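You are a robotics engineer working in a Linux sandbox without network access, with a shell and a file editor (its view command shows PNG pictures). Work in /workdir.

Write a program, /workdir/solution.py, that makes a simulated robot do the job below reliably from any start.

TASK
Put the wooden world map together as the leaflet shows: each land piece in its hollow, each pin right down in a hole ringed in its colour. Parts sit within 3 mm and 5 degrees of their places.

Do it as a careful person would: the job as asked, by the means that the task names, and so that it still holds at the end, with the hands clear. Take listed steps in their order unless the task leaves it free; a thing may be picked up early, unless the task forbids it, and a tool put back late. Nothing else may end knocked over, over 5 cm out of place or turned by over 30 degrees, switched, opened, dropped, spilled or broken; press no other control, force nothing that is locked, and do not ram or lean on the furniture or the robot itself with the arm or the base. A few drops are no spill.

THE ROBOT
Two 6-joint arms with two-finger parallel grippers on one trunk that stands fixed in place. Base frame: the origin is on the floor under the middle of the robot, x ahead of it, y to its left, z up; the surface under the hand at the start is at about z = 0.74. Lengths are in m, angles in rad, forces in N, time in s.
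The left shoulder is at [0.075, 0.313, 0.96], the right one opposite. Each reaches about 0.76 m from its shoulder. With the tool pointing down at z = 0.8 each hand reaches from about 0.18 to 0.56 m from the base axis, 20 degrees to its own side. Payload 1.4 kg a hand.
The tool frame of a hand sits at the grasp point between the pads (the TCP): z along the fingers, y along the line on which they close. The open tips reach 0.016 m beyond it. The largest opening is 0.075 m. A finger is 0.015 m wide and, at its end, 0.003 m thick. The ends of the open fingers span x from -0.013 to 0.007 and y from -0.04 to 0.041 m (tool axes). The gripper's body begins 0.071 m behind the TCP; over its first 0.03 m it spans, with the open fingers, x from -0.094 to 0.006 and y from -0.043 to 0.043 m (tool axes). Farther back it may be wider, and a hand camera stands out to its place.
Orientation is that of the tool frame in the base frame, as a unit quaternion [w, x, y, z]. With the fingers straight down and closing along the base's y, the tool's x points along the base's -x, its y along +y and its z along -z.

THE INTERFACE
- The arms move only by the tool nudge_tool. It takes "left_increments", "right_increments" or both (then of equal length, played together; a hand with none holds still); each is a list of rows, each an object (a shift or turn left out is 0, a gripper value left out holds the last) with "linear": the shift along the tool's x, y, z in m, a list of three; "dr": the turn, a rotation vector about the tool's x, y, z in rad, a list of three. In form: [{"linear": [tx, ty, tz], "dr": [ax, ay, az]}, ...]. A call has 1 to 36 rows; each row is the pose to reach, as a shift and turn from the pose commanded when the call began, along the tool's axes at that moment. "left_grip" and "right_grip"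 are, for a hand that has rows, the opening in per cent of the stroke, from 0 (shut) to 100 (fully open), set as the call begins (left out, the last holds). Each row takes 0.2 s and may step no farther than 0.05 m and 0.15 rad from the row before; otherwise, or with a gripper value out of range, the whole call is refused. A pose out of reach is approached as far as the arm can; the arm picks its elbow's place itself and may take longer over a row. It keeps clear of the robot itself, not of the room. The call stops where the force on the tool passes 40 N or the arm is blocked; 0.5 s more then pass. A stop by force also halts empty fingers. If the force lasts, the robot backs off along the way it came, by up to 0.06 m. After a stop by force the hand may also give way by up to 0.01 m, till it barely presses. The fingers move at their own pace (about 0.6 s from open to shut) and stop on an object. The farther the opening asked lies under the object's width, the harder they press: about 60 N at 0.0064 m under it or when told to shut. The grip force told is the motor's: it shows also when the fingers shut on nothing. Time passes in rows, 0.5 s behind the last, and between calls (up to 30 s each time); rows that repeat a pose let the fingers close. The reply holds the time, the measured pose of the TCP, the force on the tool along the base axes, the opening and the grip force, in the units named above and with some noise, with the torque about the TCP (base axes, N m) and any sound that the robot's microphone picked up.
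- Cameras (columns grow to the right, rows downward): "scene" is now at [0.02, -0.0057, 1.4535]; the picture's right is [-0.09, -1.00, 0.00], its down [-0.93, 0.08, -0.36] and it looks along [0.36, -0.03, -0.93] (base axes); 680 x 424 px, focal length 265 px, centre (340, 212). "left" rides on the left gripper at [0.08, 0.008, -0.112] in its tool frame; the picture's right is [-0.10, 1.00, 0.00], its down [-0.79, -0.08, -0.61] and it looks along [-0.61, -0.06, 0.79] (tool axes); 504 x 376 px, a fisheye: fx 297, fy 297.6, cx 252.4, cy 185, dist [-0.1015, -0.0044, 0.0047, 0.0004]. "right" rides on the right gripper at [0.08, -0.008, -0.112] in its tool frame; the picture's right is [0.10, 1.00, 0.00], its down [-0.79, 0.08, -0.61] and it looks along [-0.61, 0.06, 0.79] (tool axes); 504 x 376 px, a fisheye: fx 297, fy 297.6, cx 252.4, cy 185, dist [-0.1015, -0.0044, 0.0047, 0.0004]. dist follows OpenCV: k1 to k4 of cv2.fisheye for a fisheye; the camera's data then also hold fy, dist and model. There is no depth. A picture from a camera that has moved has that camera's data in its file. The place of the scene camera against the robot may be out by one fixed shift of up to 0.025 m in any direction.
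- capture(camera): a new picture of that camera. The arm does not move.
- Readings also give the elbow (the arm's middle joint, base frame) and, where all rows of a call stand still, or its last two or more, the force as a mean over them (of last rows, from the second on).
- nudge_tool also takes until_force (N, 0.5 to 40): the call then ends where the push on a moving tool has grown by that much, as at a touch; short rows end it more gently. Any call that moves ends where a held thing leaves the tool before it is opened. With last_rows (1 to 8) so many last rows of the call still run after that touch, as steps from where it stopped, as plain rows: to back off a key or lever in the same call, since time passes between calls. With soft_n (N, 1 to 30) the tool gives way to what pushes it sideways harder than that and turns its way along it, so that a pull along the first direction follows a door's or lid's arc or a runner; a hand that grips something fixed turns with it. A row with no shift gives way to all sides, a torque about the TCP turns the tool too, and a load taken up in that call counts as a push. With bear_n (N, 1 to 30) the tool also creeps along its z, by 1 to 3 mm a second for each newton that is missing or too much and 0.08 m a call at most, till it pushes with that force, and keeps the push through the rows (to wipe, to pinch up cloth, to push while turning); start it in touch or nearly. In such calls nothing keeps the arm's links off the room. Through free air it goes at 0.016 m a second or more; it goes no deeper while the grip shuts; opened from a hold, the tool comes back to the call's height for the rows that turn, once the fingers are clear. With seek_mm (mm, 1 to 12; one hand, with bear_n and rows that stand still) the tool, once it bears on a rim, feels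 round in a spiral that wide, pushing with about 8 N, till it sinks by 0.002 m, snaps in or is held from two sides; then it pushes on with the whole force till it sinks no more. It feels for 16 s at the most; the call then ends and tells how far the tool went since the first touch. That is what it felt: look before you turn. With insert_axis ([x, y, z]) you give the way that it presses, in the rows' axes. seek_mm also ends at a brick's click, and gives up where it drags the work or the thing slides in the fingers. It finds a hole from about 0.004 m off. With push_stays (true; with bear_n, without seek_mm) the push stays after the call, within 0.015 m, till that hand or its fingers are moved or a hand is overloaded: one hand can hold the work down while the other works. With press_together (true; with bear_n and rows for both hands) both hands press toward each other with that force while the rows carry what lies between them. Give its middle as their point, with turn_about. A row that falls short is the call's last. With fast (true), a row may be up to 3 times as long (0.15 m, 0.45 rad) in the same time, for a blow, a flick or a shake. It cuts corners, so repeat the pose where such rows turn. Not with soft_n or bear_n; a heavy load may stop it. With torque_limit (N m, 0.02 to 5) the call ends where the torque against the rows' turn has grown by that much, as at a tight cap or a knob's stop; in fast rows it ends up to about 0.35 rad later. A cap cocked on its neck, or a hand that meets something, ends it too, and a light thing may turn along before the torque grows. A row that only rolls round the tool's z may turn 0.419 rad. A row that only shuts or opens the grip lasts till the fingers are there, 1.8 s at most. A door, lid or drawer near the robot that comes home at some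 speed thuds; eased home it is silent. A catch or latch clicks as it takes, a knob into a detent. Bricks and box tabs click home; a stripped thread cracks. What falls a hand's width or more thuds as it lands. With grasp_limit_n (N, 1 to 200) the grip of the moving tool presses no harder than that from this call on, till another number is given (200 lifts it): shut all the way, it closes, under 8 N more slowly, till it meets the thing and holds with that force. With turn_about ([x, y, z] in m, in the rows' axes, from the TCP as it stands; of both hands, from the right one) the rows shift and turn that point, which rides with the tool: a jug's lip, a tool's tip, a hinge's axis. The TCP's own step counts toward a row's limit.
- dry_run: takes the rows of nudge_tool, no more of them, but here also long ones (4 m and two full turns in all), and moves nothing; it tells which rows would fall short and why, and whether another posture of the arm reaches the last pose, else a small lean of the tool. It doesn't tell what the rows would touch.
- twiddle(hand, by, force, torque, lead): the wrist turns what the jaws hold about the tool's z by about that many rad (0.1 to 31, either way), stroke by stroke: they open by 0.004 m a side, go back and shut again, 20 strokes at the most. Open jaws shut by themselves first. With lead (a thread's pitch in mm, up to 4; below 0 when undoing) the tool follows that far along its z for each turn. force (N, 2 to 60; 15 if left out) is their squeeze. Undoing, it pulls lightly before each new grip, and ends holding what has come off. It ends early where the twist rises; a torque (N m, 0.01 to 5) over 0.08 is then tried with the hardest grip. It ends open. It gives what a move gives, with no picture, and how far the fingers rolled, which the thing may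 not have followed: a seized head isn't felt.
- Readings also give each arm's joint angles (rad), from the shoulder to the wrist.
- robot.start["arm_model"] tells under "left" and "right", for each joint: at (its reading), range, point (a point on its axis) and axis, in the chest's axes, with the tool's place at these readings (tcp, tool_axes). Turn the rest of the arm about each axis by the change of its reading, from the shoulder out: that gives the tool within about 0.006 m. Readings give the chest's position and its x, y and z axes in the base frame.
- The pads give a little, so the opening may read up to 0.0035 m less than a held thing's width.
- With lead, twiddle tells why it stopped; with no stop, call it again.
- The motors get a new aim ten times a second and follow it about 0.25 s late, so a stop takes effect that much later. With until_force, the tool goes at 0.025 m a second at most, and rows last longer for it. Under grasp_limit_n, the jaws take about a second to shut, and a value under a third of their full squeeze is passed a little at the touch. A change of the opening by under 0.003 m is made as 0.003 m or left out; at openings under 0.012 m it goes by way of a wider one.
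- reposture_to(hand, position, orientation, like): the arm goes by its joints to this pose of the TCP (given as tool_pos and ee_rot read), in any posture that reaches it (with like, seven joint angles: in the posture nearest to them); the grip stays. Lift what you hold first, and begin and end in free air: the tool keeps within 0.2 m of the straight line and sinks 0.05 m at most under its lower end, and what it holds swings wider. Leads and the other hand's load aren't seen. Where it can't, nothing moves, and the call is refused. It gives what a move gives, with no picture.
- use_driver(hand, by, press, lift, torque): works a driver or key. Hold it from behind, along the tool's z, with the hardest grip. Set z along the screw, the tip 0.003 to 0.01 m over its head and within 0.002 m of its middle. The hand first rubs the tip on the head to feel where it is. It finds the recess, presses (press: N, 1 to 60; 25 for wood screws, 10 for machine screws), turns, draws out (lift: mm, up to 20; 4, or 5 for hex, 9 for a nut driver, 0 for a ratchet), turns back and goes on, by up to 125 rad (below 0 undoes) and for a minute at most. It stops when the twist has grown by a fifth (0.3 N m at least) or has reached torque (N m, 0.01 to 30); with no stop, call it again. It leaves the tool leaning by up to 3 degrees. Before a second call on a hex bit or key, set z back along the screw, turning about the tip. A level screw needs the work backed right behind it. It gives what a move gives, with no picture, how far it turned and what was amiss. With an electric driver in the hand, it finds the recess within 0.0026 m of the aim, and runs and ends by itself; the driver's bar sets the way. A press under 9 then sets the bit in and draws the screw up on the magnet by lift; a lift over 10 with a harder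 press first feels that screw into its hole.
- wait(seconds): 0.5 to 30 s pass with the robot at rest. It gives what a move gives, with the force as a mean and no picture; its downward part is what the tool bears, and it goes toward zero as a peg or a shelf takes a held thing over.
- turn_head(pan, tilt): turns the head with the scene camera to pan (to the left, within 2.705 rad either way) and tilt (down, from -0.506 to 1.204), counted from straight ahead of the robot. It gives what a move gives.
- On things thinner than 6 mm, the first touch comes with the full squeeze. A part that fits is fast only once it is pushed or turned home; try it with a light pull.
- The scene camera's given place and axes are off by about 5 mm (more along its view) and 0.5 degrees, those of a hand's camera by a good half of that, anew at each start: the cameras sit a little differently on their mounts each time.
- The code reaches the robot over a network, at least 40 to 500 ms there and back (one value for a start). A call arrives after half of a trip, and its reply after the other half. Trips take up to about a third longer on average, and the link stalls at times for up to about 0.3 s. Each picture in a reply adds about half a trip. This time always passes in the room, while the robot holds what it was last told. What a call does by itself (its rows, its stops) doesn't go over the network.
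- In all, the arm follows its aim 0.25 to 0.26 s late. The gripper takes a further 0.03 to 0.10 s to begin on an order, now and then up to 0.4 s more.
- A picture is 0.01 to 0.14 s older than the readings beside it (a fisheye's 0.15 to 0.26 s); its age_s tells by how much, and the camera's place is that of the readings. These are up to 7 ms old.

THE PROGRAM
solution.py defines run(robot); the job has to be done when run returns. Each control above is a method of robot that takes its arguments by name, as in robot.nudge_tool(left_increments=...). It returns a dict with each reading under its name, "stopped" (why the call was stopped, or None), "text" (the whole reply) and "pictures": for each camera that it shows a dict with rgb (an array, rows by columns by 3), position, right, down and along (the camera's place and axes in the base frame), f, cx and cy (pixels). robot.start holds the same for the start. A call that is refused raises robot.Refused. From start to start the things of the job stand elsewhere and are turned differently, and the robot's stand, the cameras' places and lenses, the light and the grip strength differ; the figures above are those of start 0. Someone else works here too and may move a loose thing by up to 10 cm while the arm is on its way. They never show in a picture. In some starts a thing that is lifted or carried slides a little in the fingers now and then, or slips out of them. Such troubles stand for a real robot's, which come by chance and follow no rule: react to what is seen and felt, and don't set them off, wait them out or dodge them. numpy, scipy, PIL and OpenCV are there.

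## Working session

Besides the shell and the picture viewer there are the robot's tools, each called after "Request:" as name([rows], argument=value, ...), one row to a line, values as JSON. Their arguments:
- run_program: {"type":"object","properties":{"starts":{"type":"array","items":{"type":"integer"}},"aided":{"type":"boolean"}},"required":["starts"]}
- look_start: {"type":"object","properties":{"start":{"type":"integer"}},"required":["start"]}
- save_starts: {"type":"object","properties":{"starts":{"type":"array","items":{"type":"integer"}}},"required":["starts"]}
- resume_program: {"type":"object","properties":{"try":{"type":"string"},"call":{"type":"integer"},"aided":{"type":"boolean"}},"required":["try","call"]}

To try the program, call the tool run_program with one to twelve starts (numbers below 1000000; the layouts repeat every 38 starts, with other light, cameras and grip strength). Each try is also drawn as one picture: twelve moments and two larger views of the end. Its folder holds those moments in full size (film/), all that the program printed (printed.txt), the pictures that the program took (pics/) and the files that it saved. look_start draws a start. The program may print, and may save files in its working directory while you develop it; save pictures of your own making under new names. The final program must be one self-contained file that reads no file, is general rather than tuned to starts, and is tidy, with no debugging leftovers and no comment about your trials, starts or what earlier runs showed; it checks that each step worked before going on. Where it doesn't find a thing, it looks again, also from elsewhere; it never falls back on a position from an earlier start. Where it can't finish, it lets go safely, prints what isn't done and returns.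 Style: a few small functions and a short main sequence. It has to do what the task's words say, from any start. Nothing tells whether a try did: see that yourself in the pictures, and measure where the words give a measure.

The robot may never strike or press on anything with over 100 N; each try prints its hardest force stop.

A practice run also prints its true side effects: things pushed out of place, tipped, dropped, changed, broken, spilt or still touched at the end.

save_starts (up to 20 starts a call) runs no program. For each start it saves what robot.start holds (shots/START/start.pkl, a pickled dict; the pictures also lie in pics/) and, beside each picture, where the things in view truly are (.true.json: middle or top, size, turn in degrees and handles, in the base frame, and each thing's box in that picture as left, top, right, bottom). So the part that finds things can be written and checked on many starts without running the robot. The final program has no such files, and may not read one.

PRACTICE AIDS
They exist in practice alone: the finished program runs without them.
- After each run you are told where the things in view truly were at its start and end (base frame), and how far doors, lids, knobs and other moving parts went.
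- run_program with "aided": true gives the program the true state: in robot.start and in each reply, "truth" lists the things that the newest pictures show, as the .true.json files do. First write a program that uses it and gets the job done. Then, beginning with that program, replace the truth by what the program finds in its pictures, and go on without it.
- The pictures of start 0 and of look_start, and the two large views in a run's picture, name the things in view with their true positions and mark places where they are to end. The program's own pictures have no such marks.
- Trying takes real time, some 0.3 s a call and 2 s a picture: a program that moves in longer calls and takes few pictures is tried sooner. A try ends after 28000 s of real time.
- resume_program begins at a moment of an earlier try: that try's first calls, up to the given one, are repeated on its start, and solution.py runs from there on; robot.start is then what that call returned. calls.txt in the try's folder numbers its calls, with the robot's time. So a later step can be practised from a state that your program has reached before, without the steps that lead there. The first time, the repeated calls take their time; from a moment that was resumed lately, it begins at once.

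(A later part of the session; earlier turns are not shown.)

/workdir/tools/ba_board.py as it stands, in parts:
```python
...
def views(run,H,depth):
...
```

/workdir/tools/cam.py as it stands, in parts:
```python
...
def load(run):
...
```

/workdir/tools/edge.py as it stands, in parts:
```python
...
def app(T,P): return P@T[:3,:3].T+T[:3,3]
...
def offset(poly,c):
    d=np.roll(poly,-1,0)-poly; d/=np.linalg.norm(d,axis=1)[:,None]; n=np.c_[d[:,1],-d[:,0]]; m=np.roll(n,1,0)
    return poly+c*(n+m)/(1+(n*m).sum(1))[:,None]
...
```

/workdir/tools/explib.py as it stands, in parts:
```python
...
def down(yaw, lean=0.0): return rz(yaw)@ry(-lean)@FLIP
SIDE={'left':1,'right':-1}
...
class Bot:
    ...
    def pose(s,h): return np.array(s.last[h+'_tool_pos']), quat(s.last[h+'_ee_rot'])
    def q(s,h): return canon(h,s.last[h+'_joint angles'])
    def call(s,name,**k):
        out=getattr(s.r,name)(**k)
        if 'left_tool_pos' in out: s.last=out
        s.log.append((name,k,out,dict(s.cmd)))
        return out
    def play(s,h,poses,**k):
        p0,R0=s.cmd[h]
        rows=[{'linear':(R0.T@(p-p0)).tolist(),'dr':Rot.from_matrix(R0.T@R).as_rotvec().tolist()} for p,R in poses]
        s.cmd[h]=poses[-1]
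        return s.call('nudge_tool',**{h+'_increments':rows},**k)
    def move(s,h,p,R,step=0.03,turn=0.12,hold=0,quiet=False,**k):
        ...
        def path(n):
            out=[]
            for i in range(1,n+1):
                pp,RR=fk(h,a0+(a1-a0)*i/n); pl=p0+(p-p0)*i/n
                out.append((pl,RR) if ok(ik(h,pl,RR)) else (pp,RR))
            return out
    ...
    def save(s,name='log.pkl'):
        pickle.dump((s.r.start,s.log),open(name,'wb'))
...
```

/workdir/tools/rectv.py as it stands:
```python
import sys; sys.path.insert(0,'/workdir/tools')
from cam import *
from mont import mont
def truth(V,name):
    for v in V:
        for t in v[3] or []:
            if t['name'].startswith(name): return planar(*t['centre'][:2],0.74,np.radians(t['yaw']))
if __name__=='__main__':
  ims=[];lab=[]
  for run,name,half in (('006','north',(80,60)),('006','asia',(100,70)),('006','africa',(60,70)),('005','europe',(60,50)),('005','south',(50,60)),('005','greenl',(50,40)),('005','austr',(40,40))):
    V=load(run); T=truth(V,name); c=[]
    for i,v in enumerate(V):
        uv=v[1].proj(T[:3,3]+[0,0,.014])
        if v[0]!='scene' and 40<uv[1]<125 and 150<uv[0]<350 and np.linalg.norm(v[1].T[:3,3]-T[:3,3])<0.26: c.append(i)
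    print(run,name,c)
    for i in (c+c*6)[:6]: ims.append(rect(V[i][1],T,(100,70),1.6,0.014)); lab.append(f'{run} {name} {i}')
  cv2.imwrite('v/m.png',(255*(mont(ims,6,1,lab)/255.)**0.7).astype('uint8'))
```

Request:
run_program(starts=[17], aided=true)

```text
start 17: the program ran to its end; ended at 233 s after 198 calls; force stops 0; side effects: none; picture: runs/007_start17/film.png
truly, at the start (base frame, m): map board middle [0.325, -0.067, 0.749], turned -89.0 degrees; north america piece middle [0.23, 0.274, 0.756], turned -91.0 degrees; south america piece middle [0.405, 0.411, 0.747], turned -38.0 degrees; greenland piece middle [0.336, 0.238, 0.747], turned -49.0 degrees; africa piece middle [0.351, -0.38, 0.756], turned -85.0 degrees; europe piece middle [0.294, -0.529, 0.747], turned -134.0 degrees; asia piece middle [0.187, -0.447, 0.756], turned -97.0 degrees; australia piece middle [0.51, -0.387, 0.747], turned -80.0 degrees; blue map pin middle [0.409, 0.301, 0.746], turned -38.0 degrees; green map pin middle [0.487, 0.277, 0.761], turned -96.0 degrees; red map pin middle [0.484, 0.241, 0.761], turned -96.0 degrees; yellow map pin middle [0.437, 0.202, 0.746], turned 96.0 degrees; blue map pin middle [0.527, 0.309, 0.761], turned -96.0 degrees; green map pin middle [0.523, 0.273, 0.761], turned -96.0 degrees; red map pin middle [0.519, 0.238, 0.761], turned -96.0 degrees; yellow map pin middle [0.516, 0.202, 0.761], turned -96.0 degrees
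truly, at the end (base frame, m): map board middle [0.325, -0.067, 0.749], turned -89.0 degrees; north america piece middle [0.23, 0.274, 0.756], turned -91.0 degrees; south america piece middle [0.405, 0.411, 0.747], turned -38.0 degrees; greenland piece middle [0.336, 0.238, 0.747], turned -49.0 degrees; africa piece middle [0.351, -0.38, 0.756], turned -85.0 degrees; europe piece middle [0.294, -0.529, 0.747], turned -134.0 degrees; asia piece middle [0.187, -0.447, 0.756], turned -97.0 degrees; australia piece middle [0.51, -0.387, 0.747], turned -80.0 degrees; blue map pin middle [0.409, 0.301, 0.746], turned -38.0 degrees; green map pin middle [0.487, 0.277, 0.761], turned -96.0 degrees; red map pin middle [0.484, 0.241, 0.761], turned -96.0 degrees; yellow map pin middle [0.437, 0.202, 0.746], turned 96.0 degrees; blue map pin middle [0.527, 0.309, 0.761], turned -96.0 degrees; green map pin middle [0.523, 0.273, 0.761], turned -96.0 degrees; red map pin middle [0.519, 0.238, 0.761], turned -96.0 degrees; yellow map pin middle [0.516, 0.202, 0.761], turned -96.0 degrees
0.0, -0.3, 0.6] 137.6
   30.0 [ 3.  4. -4.  0. -5. 19.] [ 0.9 -0.3 -0.2] [0.6, 0.1, -0.2] 138.7
   45.0 [ 1.  2. -4.  0. -5. 42.] [ 1.6 -1.5 -0.1] [0.6, 0.7, -0.7] 139.8
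   39.0 [ 1.  4. -4.  0. -5. 40.] [ 1.5 -1.7 -0.2] [0.6, 0.8, -0.7] 141.5
   33.0 [ 3.  4. -4.  0. -5. 33.] [ 1.1 -1.1 -0.2] [0.9, 0.6, 0.0] 142.6
   27.0 [ 1.  4. -4.  0. -5. 28.] [ 1.1 -1.3 -0.2] [0.1, 0.9, -0.3] 143.7
   21.0 [ 3.  4. -4.  0. -5. 19.] [ 0.8 -0.4 -0.4] [0.2, 0.3, -0.5] 145.4
   15.0 [ 1.  4. -4.  0. -5. 16.] [ 1.  -0.7 -0.4] [-0.2, -1.1, 0.3] 146.5
   9.0 [ 3.  4. -4.  0. -5. 12.] [ 0.5  0.  -0.4] [0.5, 0.1, 0.0] 147.6
   3.0 [ 3.  4. -4.  0. -5.  5.] [ 0.5  0.  -0.4] [-0.2, 0.3, 0.2] 149.3
   -3.0 [ 3.  4. -4.  0. -5. -2.] [ 0.4  0.3 -0.3] [0.3, -0.7, -0.2] 150.4
   -9.0 [ 3.  4. -4.  0. -5. -9.] [ 0.1  0.7 -0.3] [0.4, -0.3, 0.3] 151.6
   -15.0 [  1.   2.  -4.   0.  -5. -14.] [ 0.8  0.5 -0.1] [2.4, 1.9, -1.1] 153.3
   -30.0 [  3.   4.  -4.   0.  -5. -31.] [-0.3  1.3 -0.3] [0.9, 0.4, -0.5] 154.4
   -15.0 [  5.   2.  -3.   0.  -5. -23.] [-0.4  1.5 -0.2] [1.7, 0.8, -0.4] 156.2
   0.0 [ 3.  4. -3.  0. -5. -7.] [ 0.   0.6 -0.5] [0.1, 0.0, -1.0] 157.3
wait [ 3.  4. -3.  0. -5. -7.] [ 0.   0.5 -0.5]
wait [ 3.  4. -3.  0. -5. -7.] [ 0.   0.5 -0.5]
wait [ 3.  4. -3.  0. -5. -7.] [ 0.   0.5 -0.5]
dither 6 2 [-1.   0.2 -1.7] [ 2.  6.  1. -2.  1. -5.] -> [ 0.4 -0.5 -1.6] [-2.  6. -1. -2.  1. -0.]
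dither 6 1 [ 1.2 -0.6  0.3] [-3. -0. -2.  1. -2.  1.] -> [-0.7 -0.5 -0.6] [-2.  2.  2. -1.  0. -3.]
dither 6 2 [-1.4 -0.9 -3.9] [ 2.  8.  7. -7. -3.  1.] -> [-0.6 -0.1 -1. ] [ 2.  2.  0.  1. -1. -3.]
dither 6 1 [1.6 2.3 1.3] [ 1. -0. -8.  1.  1. -5.] -> [-0.4 -0.  -0.8] [ 1.  5. -3.  3. -1. -2.]
dither 6 2 [-0.1 -1.  -1.7] [-2.  3.  0. -2. -3.  1.] -> [ 0.4  0.2 -1.4] [ 0.  5. -2. -2. -0. -2.]
dither 6 1 [ 1.   0.7 -1.3] [ 2.  9. -7.  2. -0. -0.] -> [ 0.5  0.2 -0.9] [-0.  4. -0. -4. -2. -2.]
dither 10 2 [ 1.   0.  -0.4] [-3.  2. -2. -3.  3.  1.] -> [ 0.  -0.3 -0.3] [-0.  4. -2.  2. -1. -0.]
dither 10 1 [-0.3 -0.4 -0.3] [ 2.  2. -1.  1. -3. -4.] -> [ 0.4  0.3 -1.3] [-0.  7. -4.  1.  1.  1.]
dither 10 2 [1.3 0.6 1.5] [-3. -2. -4.  3.  2.  3.] -> [ 0.  -0.  -1.4] [ 1.  4. -3. -2. -2. -1.]
dither 10 1 [-2.   0.2 -3.1] [ 3. 13. -2.  2.  1.  1.] -> [-0.3  0.2 -0.8] [ 2.  4. -2.  0. -1.  1.]
dither 10 2 [ 0.5 -0.2 -1.3] [ -1.  11. -10.   7.  -2.  -4.] -> [ 0.7  0.9 -1.3] [ 0.  4. -2. -4. -2. -2.]
dither 10 1 [-0.6 -0.1  0. ] [-1. -6. 10. -8.  1. -5.] -> [-0.6 -0.2 -0.8] [-0.  4. -2.  2.  1.  2.]
```

```bash
cd /workdir; head -102 runs/007*/printed.txt | cut -c1-90; cat > /tmp/a.py <<'E'
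import sys; sys.path.insert(0,'/workdir/tools')
from explib import *
from edge import *
import ba_board as bb
M,Vb,AV=pickle.load(open('/workdir/tools/joint.pkl','rb'))
H={n:offset(M[n]['poly'],0.00072) for n in M}; H['rim']=bb.H['rim']
Vs=bb.views('007',H,0.0043)
D=[v['cam'].T@v['T'] for v in Vs]
c=np.array([0.04,0,0.019])
for v,d in zip(Vs,D): print(v['i'],((app(d,c)-app(D[0],c))*1000).round(2),np.degrees(Rot.from_matrix(d[:3,:3]@D[0][:3,:3].T).as_rotvec()).round(2),round(v['q'],2))
E
python3 /tmp/a.py
```

```text
left t 2.2 err mm [0.1 0.  0.1] dq mrad [-2.  1. -3.  3.  2. -0.] None F [-1.7, -2.2, -1.2
right t 4.9 err mm [1.  0.5 2. ] dq mrad [-1. -3. -4.  4. -0.  2.] None F [-1.1, 0.1, 0.5]
joint 0
   4 [ 3. -3. -4.  4. -0.  0.] [0.6 1.5 2.1] [0.0, -0.6, 0.4] 6.6
   8 [ 5. -5. -4.  2. -2.  0.] [0.4 1.7 2.1] [1.5, 1.2, 0.8] 7.8
   12 [10. -2. -3.  4. -0. -2.] [-1.9  2.6  1.1] [-0.8, -1.6, -0.4] 8.9
   16 [15. -2. -3.  0. -2.  2.] [-2.2  3.6  1. ] [-1.1, 0.0, 0.5] 10.6
   20 [19. -2. -1.  0. -2.  0.] [-3.4  4.8  0.4] [0.0, -1.0, 0.6] 11.7
   30 [27. -2. -1. -1. -2.  0.] [-4.9  7.3  0.7] [1.2, 0.4, 0.5] 12.8
   26 [27. -2. -1. -1. -0.  2.] [-4.7  6.8  0.5] [-0.9, -0.2, 0.1] 14.5
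   22 [24. -2.  1. -3. -2.  2.] [-3.9  6.2  0.1] [-1.1, 0.1, 0.5] 15.7
   18 [20. -2.  3. -5. -2.  0.] [-3.4  5.2 -0.3] [2.0, 1.9, 0.4] 16.8
   14 [19. -2.  3. -5. -2.  0.] [-3.4  4.4 -0.2] [0.2, 0.8, 0.4] 18.5
   10 [13. -2.  3. -5. -2. -2.] [-2.5  3.3 -0.2] [0.4, -0.4, 0.1] 19.6
   6 [10. -2.  3. -5. -2.  0.] [-2.   2.4 -0.3] [-0.1, 0.2, 0.6] 20.7
   2 [ 5. -2.  3. -3. -2. -2.] [-1.   1.1 -0.1] [-1.5, -0.8, -0.2] 22.4
   -2 [ 1. -2.  3. -3. -2.  0.] [-0.4  0.  -0.1] [-1.6, -0.4, 1.0] 23.6
   -6 [-4. -2.  3. -3. -2. -2.] [ 0.8 -1.  -0.1] [0.2, -0.2, -0.5] 24.7
   -10 [-8. -2.  3. -3. -2.  0.] [ 1.9 -2.2 -0.1] [-0.5, 0.0, -0.5] 26.4
   -20 [-16.  -2.   3.  -3.  -2.   2.] [ 3.3 -4.5  0. ] [-0.1, -0.8, 0.4] 27.5
   -10 [-9. -2.  3. -3. -2. -2.] [ 2.  -2.9 -0.1] [-2.3, -1.9, 0.4] 29.3
   0 [-1. -2.  3. -3. -2. -2.] [ 0.6 -0.4 -0.2] [-0.7, -0.2, 0.3] 30.4
joint 1
   4 [-1.  5. -4.  6. -2. -3.] [-0.4 -0.6 -0.7] [-2.5, -2.0, -0.1] 32.1
   8 [-1.  5. -3.  0. -2. -3.] [ 0.2 -0.1 -1.3] [0.7, 0.5, 1.6] 33.3
   12 [-2.  5.  3. -3. -2. -2.] [-0.3 -2.1 -2.3] [-2.5, -1.9, 0.1] 34.4
   16 [-1. 14. -3.  6. -2. -2.] [-1.9 -2.  -3.6] [-1.3, -0.1, 0.8] 36.1
   20 [-1. 14. -1.  0. -2. -3.] [-1.6 -1.5 -4.1] [0.3, 0.0, 0.9] 37.2
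   30 [-1. 26. -1.  0. -0. -2.] [-3.4 -2.5 -8.3] [-2.2, -1.7, 0.7] 38.3
   26 [-1. 26. -3.  4. -2. -2.] [-3.3 -2.5 -7.8] [-1.7, -0.8, 0.4] 40.0
   22 [-1. 28. -4.  6. -0. -2.] [-2.9 -2.4 -7.1] [0.1, -0.4, -0.3] 41.1
   18 [-1. 25. -1. -5. -2. -2.] [-1.7 -1.6 -7.6] [0.6, 0.3, 0.0] 42.2
   14 [-1. 23. -1.  0. -2. -2.] [-2.7 -2.4 -6.8] [0.5, -0.8, -0.5] 44.0
   10 [-1. 18. -4.  4. -2. -2.] [-0.9 -1.4 -4.5] [0.3, 0.8, 0.9] 45.1
   6 [-1. 18. -6.  4. -2. -2.] [-0.8 -1.5 -4.4] [-0.5, 0.0, -0.4] 46.2
   2 [-1. 12. -4.  2. -2. -3.] [-0.2 -0.4 -2.7] [0.0, 0.0, -0.8] 47.9
   -2 [-1.  5. -3. -1. -2. -3.] [ 0.6  0.2 -1.3] [3.5, 1.7, -1.5] 49.0
   -6 [-1.  5. -3.  2. -2. -3.] [ 0.1 -0.3 -1.1] [0.6, 0.3, -0.4] 50.1
   -10 [-1. -2. -3.  0. -2. -2.] [ 0.9 -0.1  1.1] [0.4, 0.6, -0.5] 51.8
   -20 [-1. -9. -6.  4. -2. -2.] [2.1 0.9 3.7] [-0.6, 0.0, -0.8] 53.0
   -10 [-1. -7. -3. -1. -2.  2.] [2.1 0.5 2.5] [-0.7, 0.4, -0.2] 54.7
   0 [ 1. -0. -4.  2. -2.  0.] [0.9 0.3 1.2] [0.7, 0.1, 0.6] 55.8
joint 2
   4 [-1. -0. -1. -1. -2.  2.] [ 0.7 -0.3  0.3] [-0.7, 0.3, -0.1] 57.5
   8 [-1.  2.  1.  6. -2.  2.] [-1.6 -1.9 -0.6] [-0.7, 0.0, 0.4] 58.6
   12 [-1.  2.  6.  4. -2.  2.] [-2.2 -2.5 -1.4] [1.7, -0.4, 0.1] 59.7
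   16 [-1.  2. 17. -3. -2.  2.] [-4.6 -4.  -3.5] [1.2, 1.2, 0.8] 61.4
   20 [-1.  2. 18. -3. -2.  2.] [-5.  -4.4 -3.8] [-0.4, 1.3, 0.2] 62.5
   30 [ 1.  4. 25.  0. -2.  0.] [-8.2 -6.2 -5.2] [0.4, 0.9, -1.0] 63.6
   26 [-1.  4. 20.  6. -2.  2.] [-7.5 -5.8 -4.1] [0.4, -0.7, -0.5] 65.4
   22 [ 1.  5. 15.  7. -2.  0.] [-7.  -4.7 -3.7] [-1.2, -1.7, -0.3] 66.5
   18 [-2.  4. 15.  2. -0.  0.] [-5.1 -4.7 -3.6] [-2.9, -2.2, -0.4] 67.6
   14 [-1.  5.  6.  6. -0.  0.] [-3.7 -3.  -2.2] [-0.3, -0.8, -0.2] 69.3
   10 [-1.  4.  6.  4. -2.  0.] [-2.7 -3.1 -2.1] [-2.4, -2.2, 0.7] 70.4
   6 [-1.  4.  3.  6. -2.  0.] [-2.1 -2.3 -0.9] [0.2, 0.3, -0.1] 71.5
   2 [-1.  2.  4. -3. -2.  0.] [-0.6 -1.  -1.3] [2.8, 1.9, -1.0] 73.2
   -2 [-1.  2. -3.  0. -2.  0.] [ 0.8 -0.4 -0.2] [-0.3, -0.4, -1.3] 74.3
   -6 [  1.   4. -11.   4.  -2.   0.] [2.2 1.7 1.2] [-0.4, -0.3, -0.2] 75.5
   -10 [  1.   5. -18.   7.  -2.   0.] [3.4 2.6 1.7] [-1.2, -2.5, 0.8] 77.2
   -20 [ -1.   5. -18.  -3.  -2.   0.] [6.1 3.5 1.6] [-0.9, -0.8, 0.4] 78.3
   -10 [  1.   4. -15.   0.   2.   0.] [3.4 3.2 1.7] [2.6, 1.7, -0.2] 80.0
   0 [-2.  4. -1.  0. -0.  0.] [ 0.  -1.  -1.2] [-2.7, -1.2, 0.1] 81.1
joint 3
   6.0 [-1.  4. -3.  4. -0.  0.] [-0.6 -0.5 -0.6] [0.7, 0.6, 0.3] 82.8
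   12.0 [ 3.  4. -1. 11. -3.  0.] [-2.1 -1.6 -0.4] [-0.9, -0.5, -0.7] 84.0
   18.0 [-1.  4. -4. 20.  2.  0.] [-3.2 -2.4  0.4] [-2.1, -0.7, -0.2] 85.1
   24.0 [ 3.  4. -3. 20. -0.  0.] [-3.9 -2.   0.3] [1.7, 1.7, 0.3] 86.9
   30.0 [ 1.  5. -8. 32. -0.  0.] [-5.1 -3.4  1.2] [2.5, 1.1, -0.5] 88.0
   45.0 [ 1.  5. -6. 44. -0. -2.] [-7.4 -4.9  1.7] [0.9, 0.7, 0.5] 89.2
   39.0 [ 1.  5. -8. 46. -0. -2.] [-7.5 -5.2  1.9] [-1.3, -1.1, -0.1] 90.9
   33.0 [-1.  4. -4. 34. -0. -2.] [-5.8 -4.4  1.2] [0.1, 0.0, 0.5] 92.0
   27.0 [  1.   5. -10.  35.  -0.  -2.] [-4.6 -3.1  1.5] [-2.6, -2.6, 0.4] 93.1
   21.0 [ 3.  4. -4. 27. -2. -2.] [-4.6 -2.7  1. ] [-2.1, -1.0, 0.4] 94.8
   15.0 [ 1. -0.  3. 11. -2. -2.] [-3.2 -2.1 -0.1] [0.8, 0.8, -0.2] 95.9
   9.0 [  1.   5. -10.  16.  -2.  -2.] [-1.3 -1.   1. ] [-2.1, -1.5, 0.2] 97.0
   3.0 [ -1.   5. -10.  11.  -2.  -2.] [ 0.1 -0.6  0.7] [-2.9, -3.1, -0.4] 98.7
   -3.0 [ 1.  4. -1. -5. -2. -2.] [ 0.9  0.6 -1. ] [0.2, 1.3, -0.8] 99.8
   -9.0 [ 1.  4. -3. -5. -2. -2.] [ 1.1  0.6 -1. ] [-1.7, 0.1, 0.0] 100.9
   -15.0 [  1.   4.  -3. -15.  -2.  -2.] [ 3.2  2.  -1.4] [-0.4, 0.7, -0.2] 102.7
   -30.0 [  1.   4.  -3. -29.  -2.  -3.] [ 5.8  4.6 -1.8] [-2.5, -1.2, -0.7] 103.8
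   -15.0 [  3.   4.  -3. -14.  -2.  -3.] [ 2.9  2.8 -1.1] [1.6, 0.8, -1.0] 105.5
   0.0 [ 3.  2. -3. -1. -2. -3.] [ 0.   1.  -0.3] [0.8, 1.5, -0.2] 106.6
joint 4
   6.0 [-1.  4. -4.  4.  2. -2.] [-0.1  0.  -0.3] [-2.4, -1.8, 0.0] 108.3
   12.0 [ 1.  4. -3. -1.  5. -2.] [-0.6  1.5 -0.7] [-0.1, 0.2, 0.7] 109.4
   18.0 [ 3.  4. -3.  2. 16. -2.] [-2.1  2.6 -0.5] [-0.5, -1.2, -0.5] 110.5
   24.0 [ 3.  4. -3.  0. 16. -2.] [-1.9  2.7 -0.6] [-1.3, -1.3, 0.5] 112.2
   30.0 [ 1.  4. -3.  0. 25. -2.] [-2.7  3.7 -0.5] [-1.0, -0.3, -0.3] 113.3
   45.0 [ 3.  4. -3.  0. 39. -3.] [-4.3  6.  -0.6] [0.1, 0.1, -0.4] 114.5
   39.0 [ 1.  4. -3.  0. 37. -2.] [-3.8  5.6 -0.3] [-0.2, 0.3, 0.0] 116.2
   33.0 [-1.  4. -3.  0. 39.  0.] [-3.3  4.8 -0.3] [0.1, 0.1, 0.5] 117.3
   27.0 [ 1.  4. -3.  0. 28. -2.] [-2.5  4.1 -0.5] [0.0, 0.2, 0.4] 118.4
   21.0 [-1.  4. -3.  0. 28.  0.] [-2.   3.5 -0.5] [0.3, -0.2, -1.0] 120.1
   15.0 [ 1.  4. -3.  0. 18. -2.] [-1.6  2.7 -0.4] [0.5, 0.6, 0.4] 121.2
   9.0 [ 3.  4. -3.  0.  9. -2.] [-0.9  1.9 -0.5] [-0.9, 0.0, 0.0] 122.3
   3.0 [ 1.  4. -3.  0.  9. -2.] [-0.6  1.4 -0.5] [-0.9, -0.2, 0.3] 124.0
   -3.0 [-1.  4. -3.  0. -0. -2.] [ 0.3  0.  -0.6] [-0.2, 0.5, -0.3] 125.2
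   -9.0 [  3.   4.  -4.   0. -10.  -3.] [ 0.4 -0.1 -0.6] [0.2, 0.2, -0.5] 126.3
   -15.0 [-1.  4. -3.  0. -9. -2.] [ 1.2 -1.1 -0.6] [0.7, 0.6, 0.0] 128.0
   -30.0 [  1.   4.  -3.   0. -24.  -2.] [ 2.8 -3.1 -0.5] [0.5, 0.0, 0.1] 129.1
   -15.0 [  1.   4.   3.  -5. -19.  -3.] [ 1.5 -2.2 -1.3] [1.2, 0.1, 0.4] 130.8
   0.0 [ 3.  4. -3.  0. -3. -2.] [ 0.1  0.6 -0.2] [1.6, 1.1, -0.4] 131.9
3 [0. 0. 0.] [0. 0. 0.] 1.0
4 [-1.16  1.08 -0.08] [0.01 0.04 0.24] 1.0
5 [-1.27  1.26  0.09] [0.04 0.   0.25] 0.99
6 [-0.33 -0.19  0.01] [ 0.03  0.04 -0.  ] 1.0
7 [-0.32 -0.26  0.18] [-0.    0.03  0.03] 0.99
8 [ 0.15 -0.26  0.17] [-0.01  0.   -0.01] 0.99
9 [ 0.11 -0.3   0.22] [-0.05 -0.03  0.  ] 0.99
10 [-0.76  0.84  0.33] [-0.04  0.02  0.25] 0.99
11 [-0.68  0.48  0.18] [-0.03 -0.02  0.19] 0.99
12 [-1.37 -0.24 -0.05] [-0.14  0.06  0.18] 0.99
13 [-0.99  0.27  0.26] [-0.07 -0.01  0.16] 0.99
14 [-0.67  0.09  0.36] [-0.1   0.    0.12] 0.99
15 [-0.58  0.49  0.3 ] [-0.05  0.02  0.18] 0.99
16 [-0.32  0.75  0.36] [0.   0.   0.15] 0.99
17 [-0.75  0.53 -0.01] [-0.05  0.01  0.17] 0.99
18 [-0.55  0.35  0.34] [-0.06 -0.01  0.12] 0.99
19 [-1.1  -0.06  0.19] [-0.11  0.03  0.18] 0.99
20 [-0.82 -0.07  0.17] [-0.1   0.02  0.11] 0.99
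21 [-0.64  0.28  0.43] [-0.06  0.01  0.13] 0.99
22 [-0.78  0.89  0.25] [-0.03  0.01  0.22] 0.99
23 [-0.49  0.93 -0.03] [ 0.04 -0.03  0.17] 0.99
24 [-0.4   0.39  0.41] [-0.04  0.04  0.11] 0.99
25 [-1.04 -0.17  0.53] [-0.08  0.03  0.12] 0.99
26 [-1.03 -0.2   0.24] [-0.13  0.04  0.12] 0.99
27 [-0.72 -0.19  0.07] [-0.09  0.02  0.11] 0.99
28 [0.28 0.01 0.21] [ 0.   -0.11  0.03] 0.99
29 [-0.37  0.39  0.03] [-0.01  0.    0.11] 0.99
30 [-0.24  1.05 -0.04] [ 0.06 -0.05  0.13] 0.99
31 [-0.52  0.63  0.04] [-0.05 -0.01  0.16] 0.99
32 [-0.56  0.11  0.21] [-0.04  0.09  0.07] 0.99
33 [-1.19  0.59 -0.03] [-0.05  0.15  0.14] 0.99
34 [-0.91  0.28 -0.05] [-0.07  0.07  0.16] 0.99
35 [-0.53  0.41 -0.03] [-0.07  0.02  0.15] 0.99
36 [-0.62  0.49  0.33] [-0.04 -0.02  0.14] 0.99
37 [ 0.13 -0.4   0.26] [-0.04 -0.09  0.02] 0.99
38 [-0.44  0.38  0.13] [0.02 0.02 0.1 ] 0.99
39 [-0.57  0.28  0.24] [-0.01 -0.02  0.18] 0.99
40 [-0.5   0.39  0.12] [-0.02 -0.01  0.11] 0.99
41 [-0.57  0.09  0.12] [-0.02  0.    0.07] 0.99
42 [-0.71  0.46  0.51] [-0.01 -0.01  0.16] 0.99
43 [-0.74  0.57  0.19] [-0.02  0.    0.16] 0.99
44 [-0.95  0.76  0.22] [-0.   -0.04  0.15] 0.99
45 [-0.74  0.77  0.12] [-0.03  0.    0.21] 0.99
46 [-0.38  0.01  0.52] [-0.06 -0.01  0.14] 0.99
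47 [-0.91  0.83 -0.02] [0.07 0.06 0.2 ] 0.99
48 [0.8  1.34 0.17] [-0.03 -0.21  0.1 ] 1.0
49 [-0.87 -0.65  0.43] [-0.15  0.06  0.06] 0.99
50 [-0.38  0.77  0.  ] [ 0.1  -0.04  0.11] 0.99
51 [-0.39  0.55  0.37] [-0.07 -0.07  0.15] 0.99
52 [-0.47 -0.28  0.57] [-0.16 -0.04  0.11] 0.99
53 [-1.48  0.15  0.03] [-0.08  0.14  0.17] 0.99
54 [-1.79  0.07 -0.13] [-0.01  0.13  0.17] 0.98
55 [-0.48 -0.34  0.35] [-0.17 -0.06  0.1 ] 0.99
56 [-0.62  0.46  0.37] [-0.06 -0.02  0.19] 0.99
57 [-1.09 -0.07 -0.18] [0.   0.08 0.13] 0.98
```

```bash
cd /workdir; cat tools/explib.py > solution.py; cat >> solution.py <<'E'
def run(robot):
    b=Bot(robot)
    T={t['name']:np.array(t['centre']) for t in robot.start['truth']}
    B=T['map board']+[0,0,0.01]
    b.move('right',[0.3,-0.45,0.95],down(-0.5)); b.move('left',[0.25,0.5,0.95],down(0.7))
    for h in SIDE:
        b.move(h,[0.25,0.55*SIDE[h],0.85],down(0.7*SIDE[h]))
        for g in (100,70,45,20,0,100):
            b.play(h,[b.cmd[h]]*4,**{h+'_grip':g}); b.call('capture',camera=h); print(g,b.last[h+'_width'],b.last[h+'_grasp_force'])
        b.move(h,[0.25,0.5*SIDE[h],0.95],down(0.7*SIDE[h]))
    # side view of the right hand
    b.move('right',[0.33,-0.08,0.85],down(0.0))
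    b.move('left',[0.33,0.1,0.86],down(-1.57,0.55)); b.call('capture',camera='left')
    b.play('right',[b.cmd['right']]*4,right_grip=0); b.call('capture',camera='left')
    b.move('left',[0.33,0.13,0.98],down(-1.57,0.7)); b.call('capture',camera='left')
    b.move('left',[0.33,0.17,0.90],down(-1.57,0.6)); b.call('capture',camera='left')
    b.move('right',[0.33,-0.08,0.85],down(1.57)); b.call('capture',camera='left')
    b.move('right',[0.33,-0.12,0.85],down(-1.3)); b.call('capture',camera='left')
    b.move('left',[0.25,0.5,0.95],down(0.7))
    b.move('right',[0.3,-0.2,0.95],down(0.3))
    # support function on the table, left hand
    h='left'
    b.play(h,[b.cmd[h]]*3,left_grip=20)
    for yaw,lean in ((0.9,0),(0.9,0.4),(2.4,0.),(2.4,0.6),(2.4,0.8),(2.4,0.95),(2.4,-0.6),(2.4,-0.8),(2.4,-0.95)):
        p=np.array([0.27,0.56,0.81]); R=down(yaw,lean)
        if b.move(h,p,R) is None: continue
        b.play(h,[(p-[0,0,0.003*i],R) for i in range(1,26)],until_force=5)
        o=b.last; print(yaw,lean,o['stopped'],b.pose(h)[0],o[h+'_ft_force'],o[h+'_moment'],b.q(h))
        b.call('capture',camera=h)
        b.cmd[h]=b.pose(h); b.move(h,p+[0,0,0.02],R)
    b.save()
E
```

```text
(no output)
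```

Request:
run_program(starts=[37], aided=true)

```text
start 37: the program ran to its end; ended at 130 s after 83 calls; force stops 0; side effects: none; picture: runs/008_start37/film.png
truly, at the start (base frame, m): map board middle [0.322, -0.206, 0.749], turned -93.0 degrees; north america piece middle [0.254, 0.163, 0.756], turned -96.0 degrees; south america piece middle [0.379, 0.25, 0.747], turned 83.0 degrees; greenland piece middle [0.392, 0.071, 0.747], turned -79.0 degrees; africa piece middle [0.339, -0.516, 0.756], turned -83.0 degrees; europe piece middle [0.48, -0.554, 0.747], turned -128.0 degrees; asia piece middle [0.184, -0.555, 0.756], turned -102.0 degrees; australia piece middle [0.539, -0.455, 0.747], turned -104.0 degrees; blue map pin middle [0.505, 0.218, 0.761], turned -110.0 degrees; green map pin middle [0.493, 0.184, 0.761], turned -110.0 degrees; red map pin middle [0.48, 0.15, 0.761], turned -110.0 degrees; yellow map pin middle [0.468, 0.116, 0.761], turned -110.0 degrees; blue map pin middle [0.539, 0.206, 0.761], turned -110.0 degrees; green map pin middle [0.526, 0.172, 0.761], turned -110.0 degrees; red map pin middle [0.514, 0.138, 0.761], turned -110.0 degrees; yellow map pin middle [0.502, 0.104, 0.761], turned -110.0 degrees
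truly, at the end (base frame, m): map board middle [0.322, -0.206, 0.749], turned -93.0 degrees; north america piece middle [0.254, 0.163, 0.756], turned -96.0 degrees; south america piece middle [0.379, 0.25, 0.747], turned 83.0 degrees; greenland piece middle [0.392, 0.071, 0.747], turned -79.0 degrees; africa piece middle [0.339, -0.516, 0.756], turned -83.0 degrees; europe piece middle [0.48, -0.554, 0.747], turned -128.0 degrees; asia piece middle [0.184, -0.555, 0.756], turned -102.0 degrees; australia piece middle [0.539, -0.455, 0.747], turned -104.0 degrees; blue map pin middle [0.505, 0.218, 0.761], turned -110.0 degrees; green map pin middle [0.493, 0.184, 0.761], turned -110.0 degrees; red map pin middle [0.48, 0.15, 0.761], turned -110.0 degrees; yellow map pin middle [0.468, 0.116, 0.761], turned -110.0 degrees; blue map pin middle [0.539, 0.206, 0.761], turned -110.0 degrees; green map pin middle [0.526, 0.172, 0.761], turned -110.0 degrees; red map pin middle [0.514, 0.138, 0.761], turned -110.0 degrees; yellow map pin middle [0.502, 0.104, 0.761], turned -110.0 degrees
.588  2.016  0.614  0.5912 1.7   ]
left t 93.1 err mm [-3.1 -3.2 -3.4] dq mrad [ -2.  -1.  20. -10.   2.  -1.] None F [-0.8, 0.4, -1.0]
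left t 94.1 err mm [-1.1 -0.2 -0.3] dq mrad [  2.  -7.  12. -12.   1.  -1.] None F [-3.1, -1.8, 0.8]
2.4 0.8 stopped in row 19 (left hand): the force on the tool changed by as much as was asked; the commanded pose now lies on the row's line, as far along as the tool got [0.269  0.5602 0.7636] [0.4, 0.6, 1.5] [-0.02, -0.02, -0.01] [0.63   0.663  1.97   0.709  0.7822 1.852 ]
left t 99.7 err mm [-1.6 -2.3  0.3] dq mrad [-3. -4.  8.  5.  3.  2.] None F [-0.7, -1.0, -1.5]
left t 100.7 err mm [-1.  -1.2 -0.2] dq mrad [ 2. -7.  8. -6. -7. -3.] None F [0.5, -0.7, 0.9]
2.4 0.95 stopped in row 19 (left hand): the force on the tool changed by as much as was asked; the commanded pose now lies on the row's line, as far along as the tool got [0.2695 0.5594 0.7625] [0.3, 0.6, 0.0] [0.0, 0.0, -0.02] [0.567  0.759  1.89   0.846  0.9062 2.005 ]
left t 106.3 err mm [-0.3  0.7 -2. ] dq mrad [ 2.  4.  2. -8. -0. -2.] None F [-0.1, 1.1, -0.9]
left t 109.8 err mm [-0.3 -0.5 -0.2] dq mrad [-1. -3.  5. -3.  1. -4.] None F [0.1, 1.3, 0.6]
2.4 -0.6 stopped in row 22 (left hand): the force on the tool changed by as much as was asked; the commanded pose now lies on the row's line, as far along as the tool got [0.2696 0.5612 0.7516] [0.1, 0.6, 0.3] [0.01, 0.03, -0.03] [ 1.257   0.88    1.799   0.733  -0.5398  1.066 ]
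left t 116.0 err mm [-0.4 -2.  -3.4] dq mrad [ 1. 13.  1.  1. -2. -1.] None F [-0.2, 0.1, -1.3]
left t 116.9 err mm [-0.8 -1.6 -0.6] dq mrad [-0.  0.  3.  2.  2. -3.] None F [-0.1, -2.2, 0.7]
2.4 -0.8 stopped in row 23 (left hand): the force on the tool changed by as much as was asked; the commanded pose now lies on the row's line, as far along as the tool got [0.2702 0.56   0.7496] [-0.3, 0.7, 0.3] [0.03, 0.04, -0.04] [ 1.302   1.035   1.656   0.897  -0.6908  0.935 ]
left t 123.3 err mm [ 1.9 -3.1 -4.2] dq mrad [ -7.   7.   9. -15.  -2.   4.] None F [-0.4, 3.5, -2.1]
left t 124.3 err mm [-0.8 -1.  -2.4] dq mrad [  0.  -0.   8. -13.   3.  -3.] None F [-0.3, -2.3, 0.1]
2.4 -0.95 stopped in row 21 (left hand): the force on the tool changed by as much as was asked; the commanded pose now lies on the row's line, as far along as the tool got [0.2697 0.5607 0.7609] [0.4, 0.0, 0.2] [-0.05, -0.03, 0.01] [ 1.328   1.115   1.559   1.051  -0.7928  0.815 ]
left t 130.2 err mm [ 0.6 -1.1 -3.2] dq mrad [-2. 10.  1. -5. -5. -1.] None F [-0.2, 3.9, -1.4]
```

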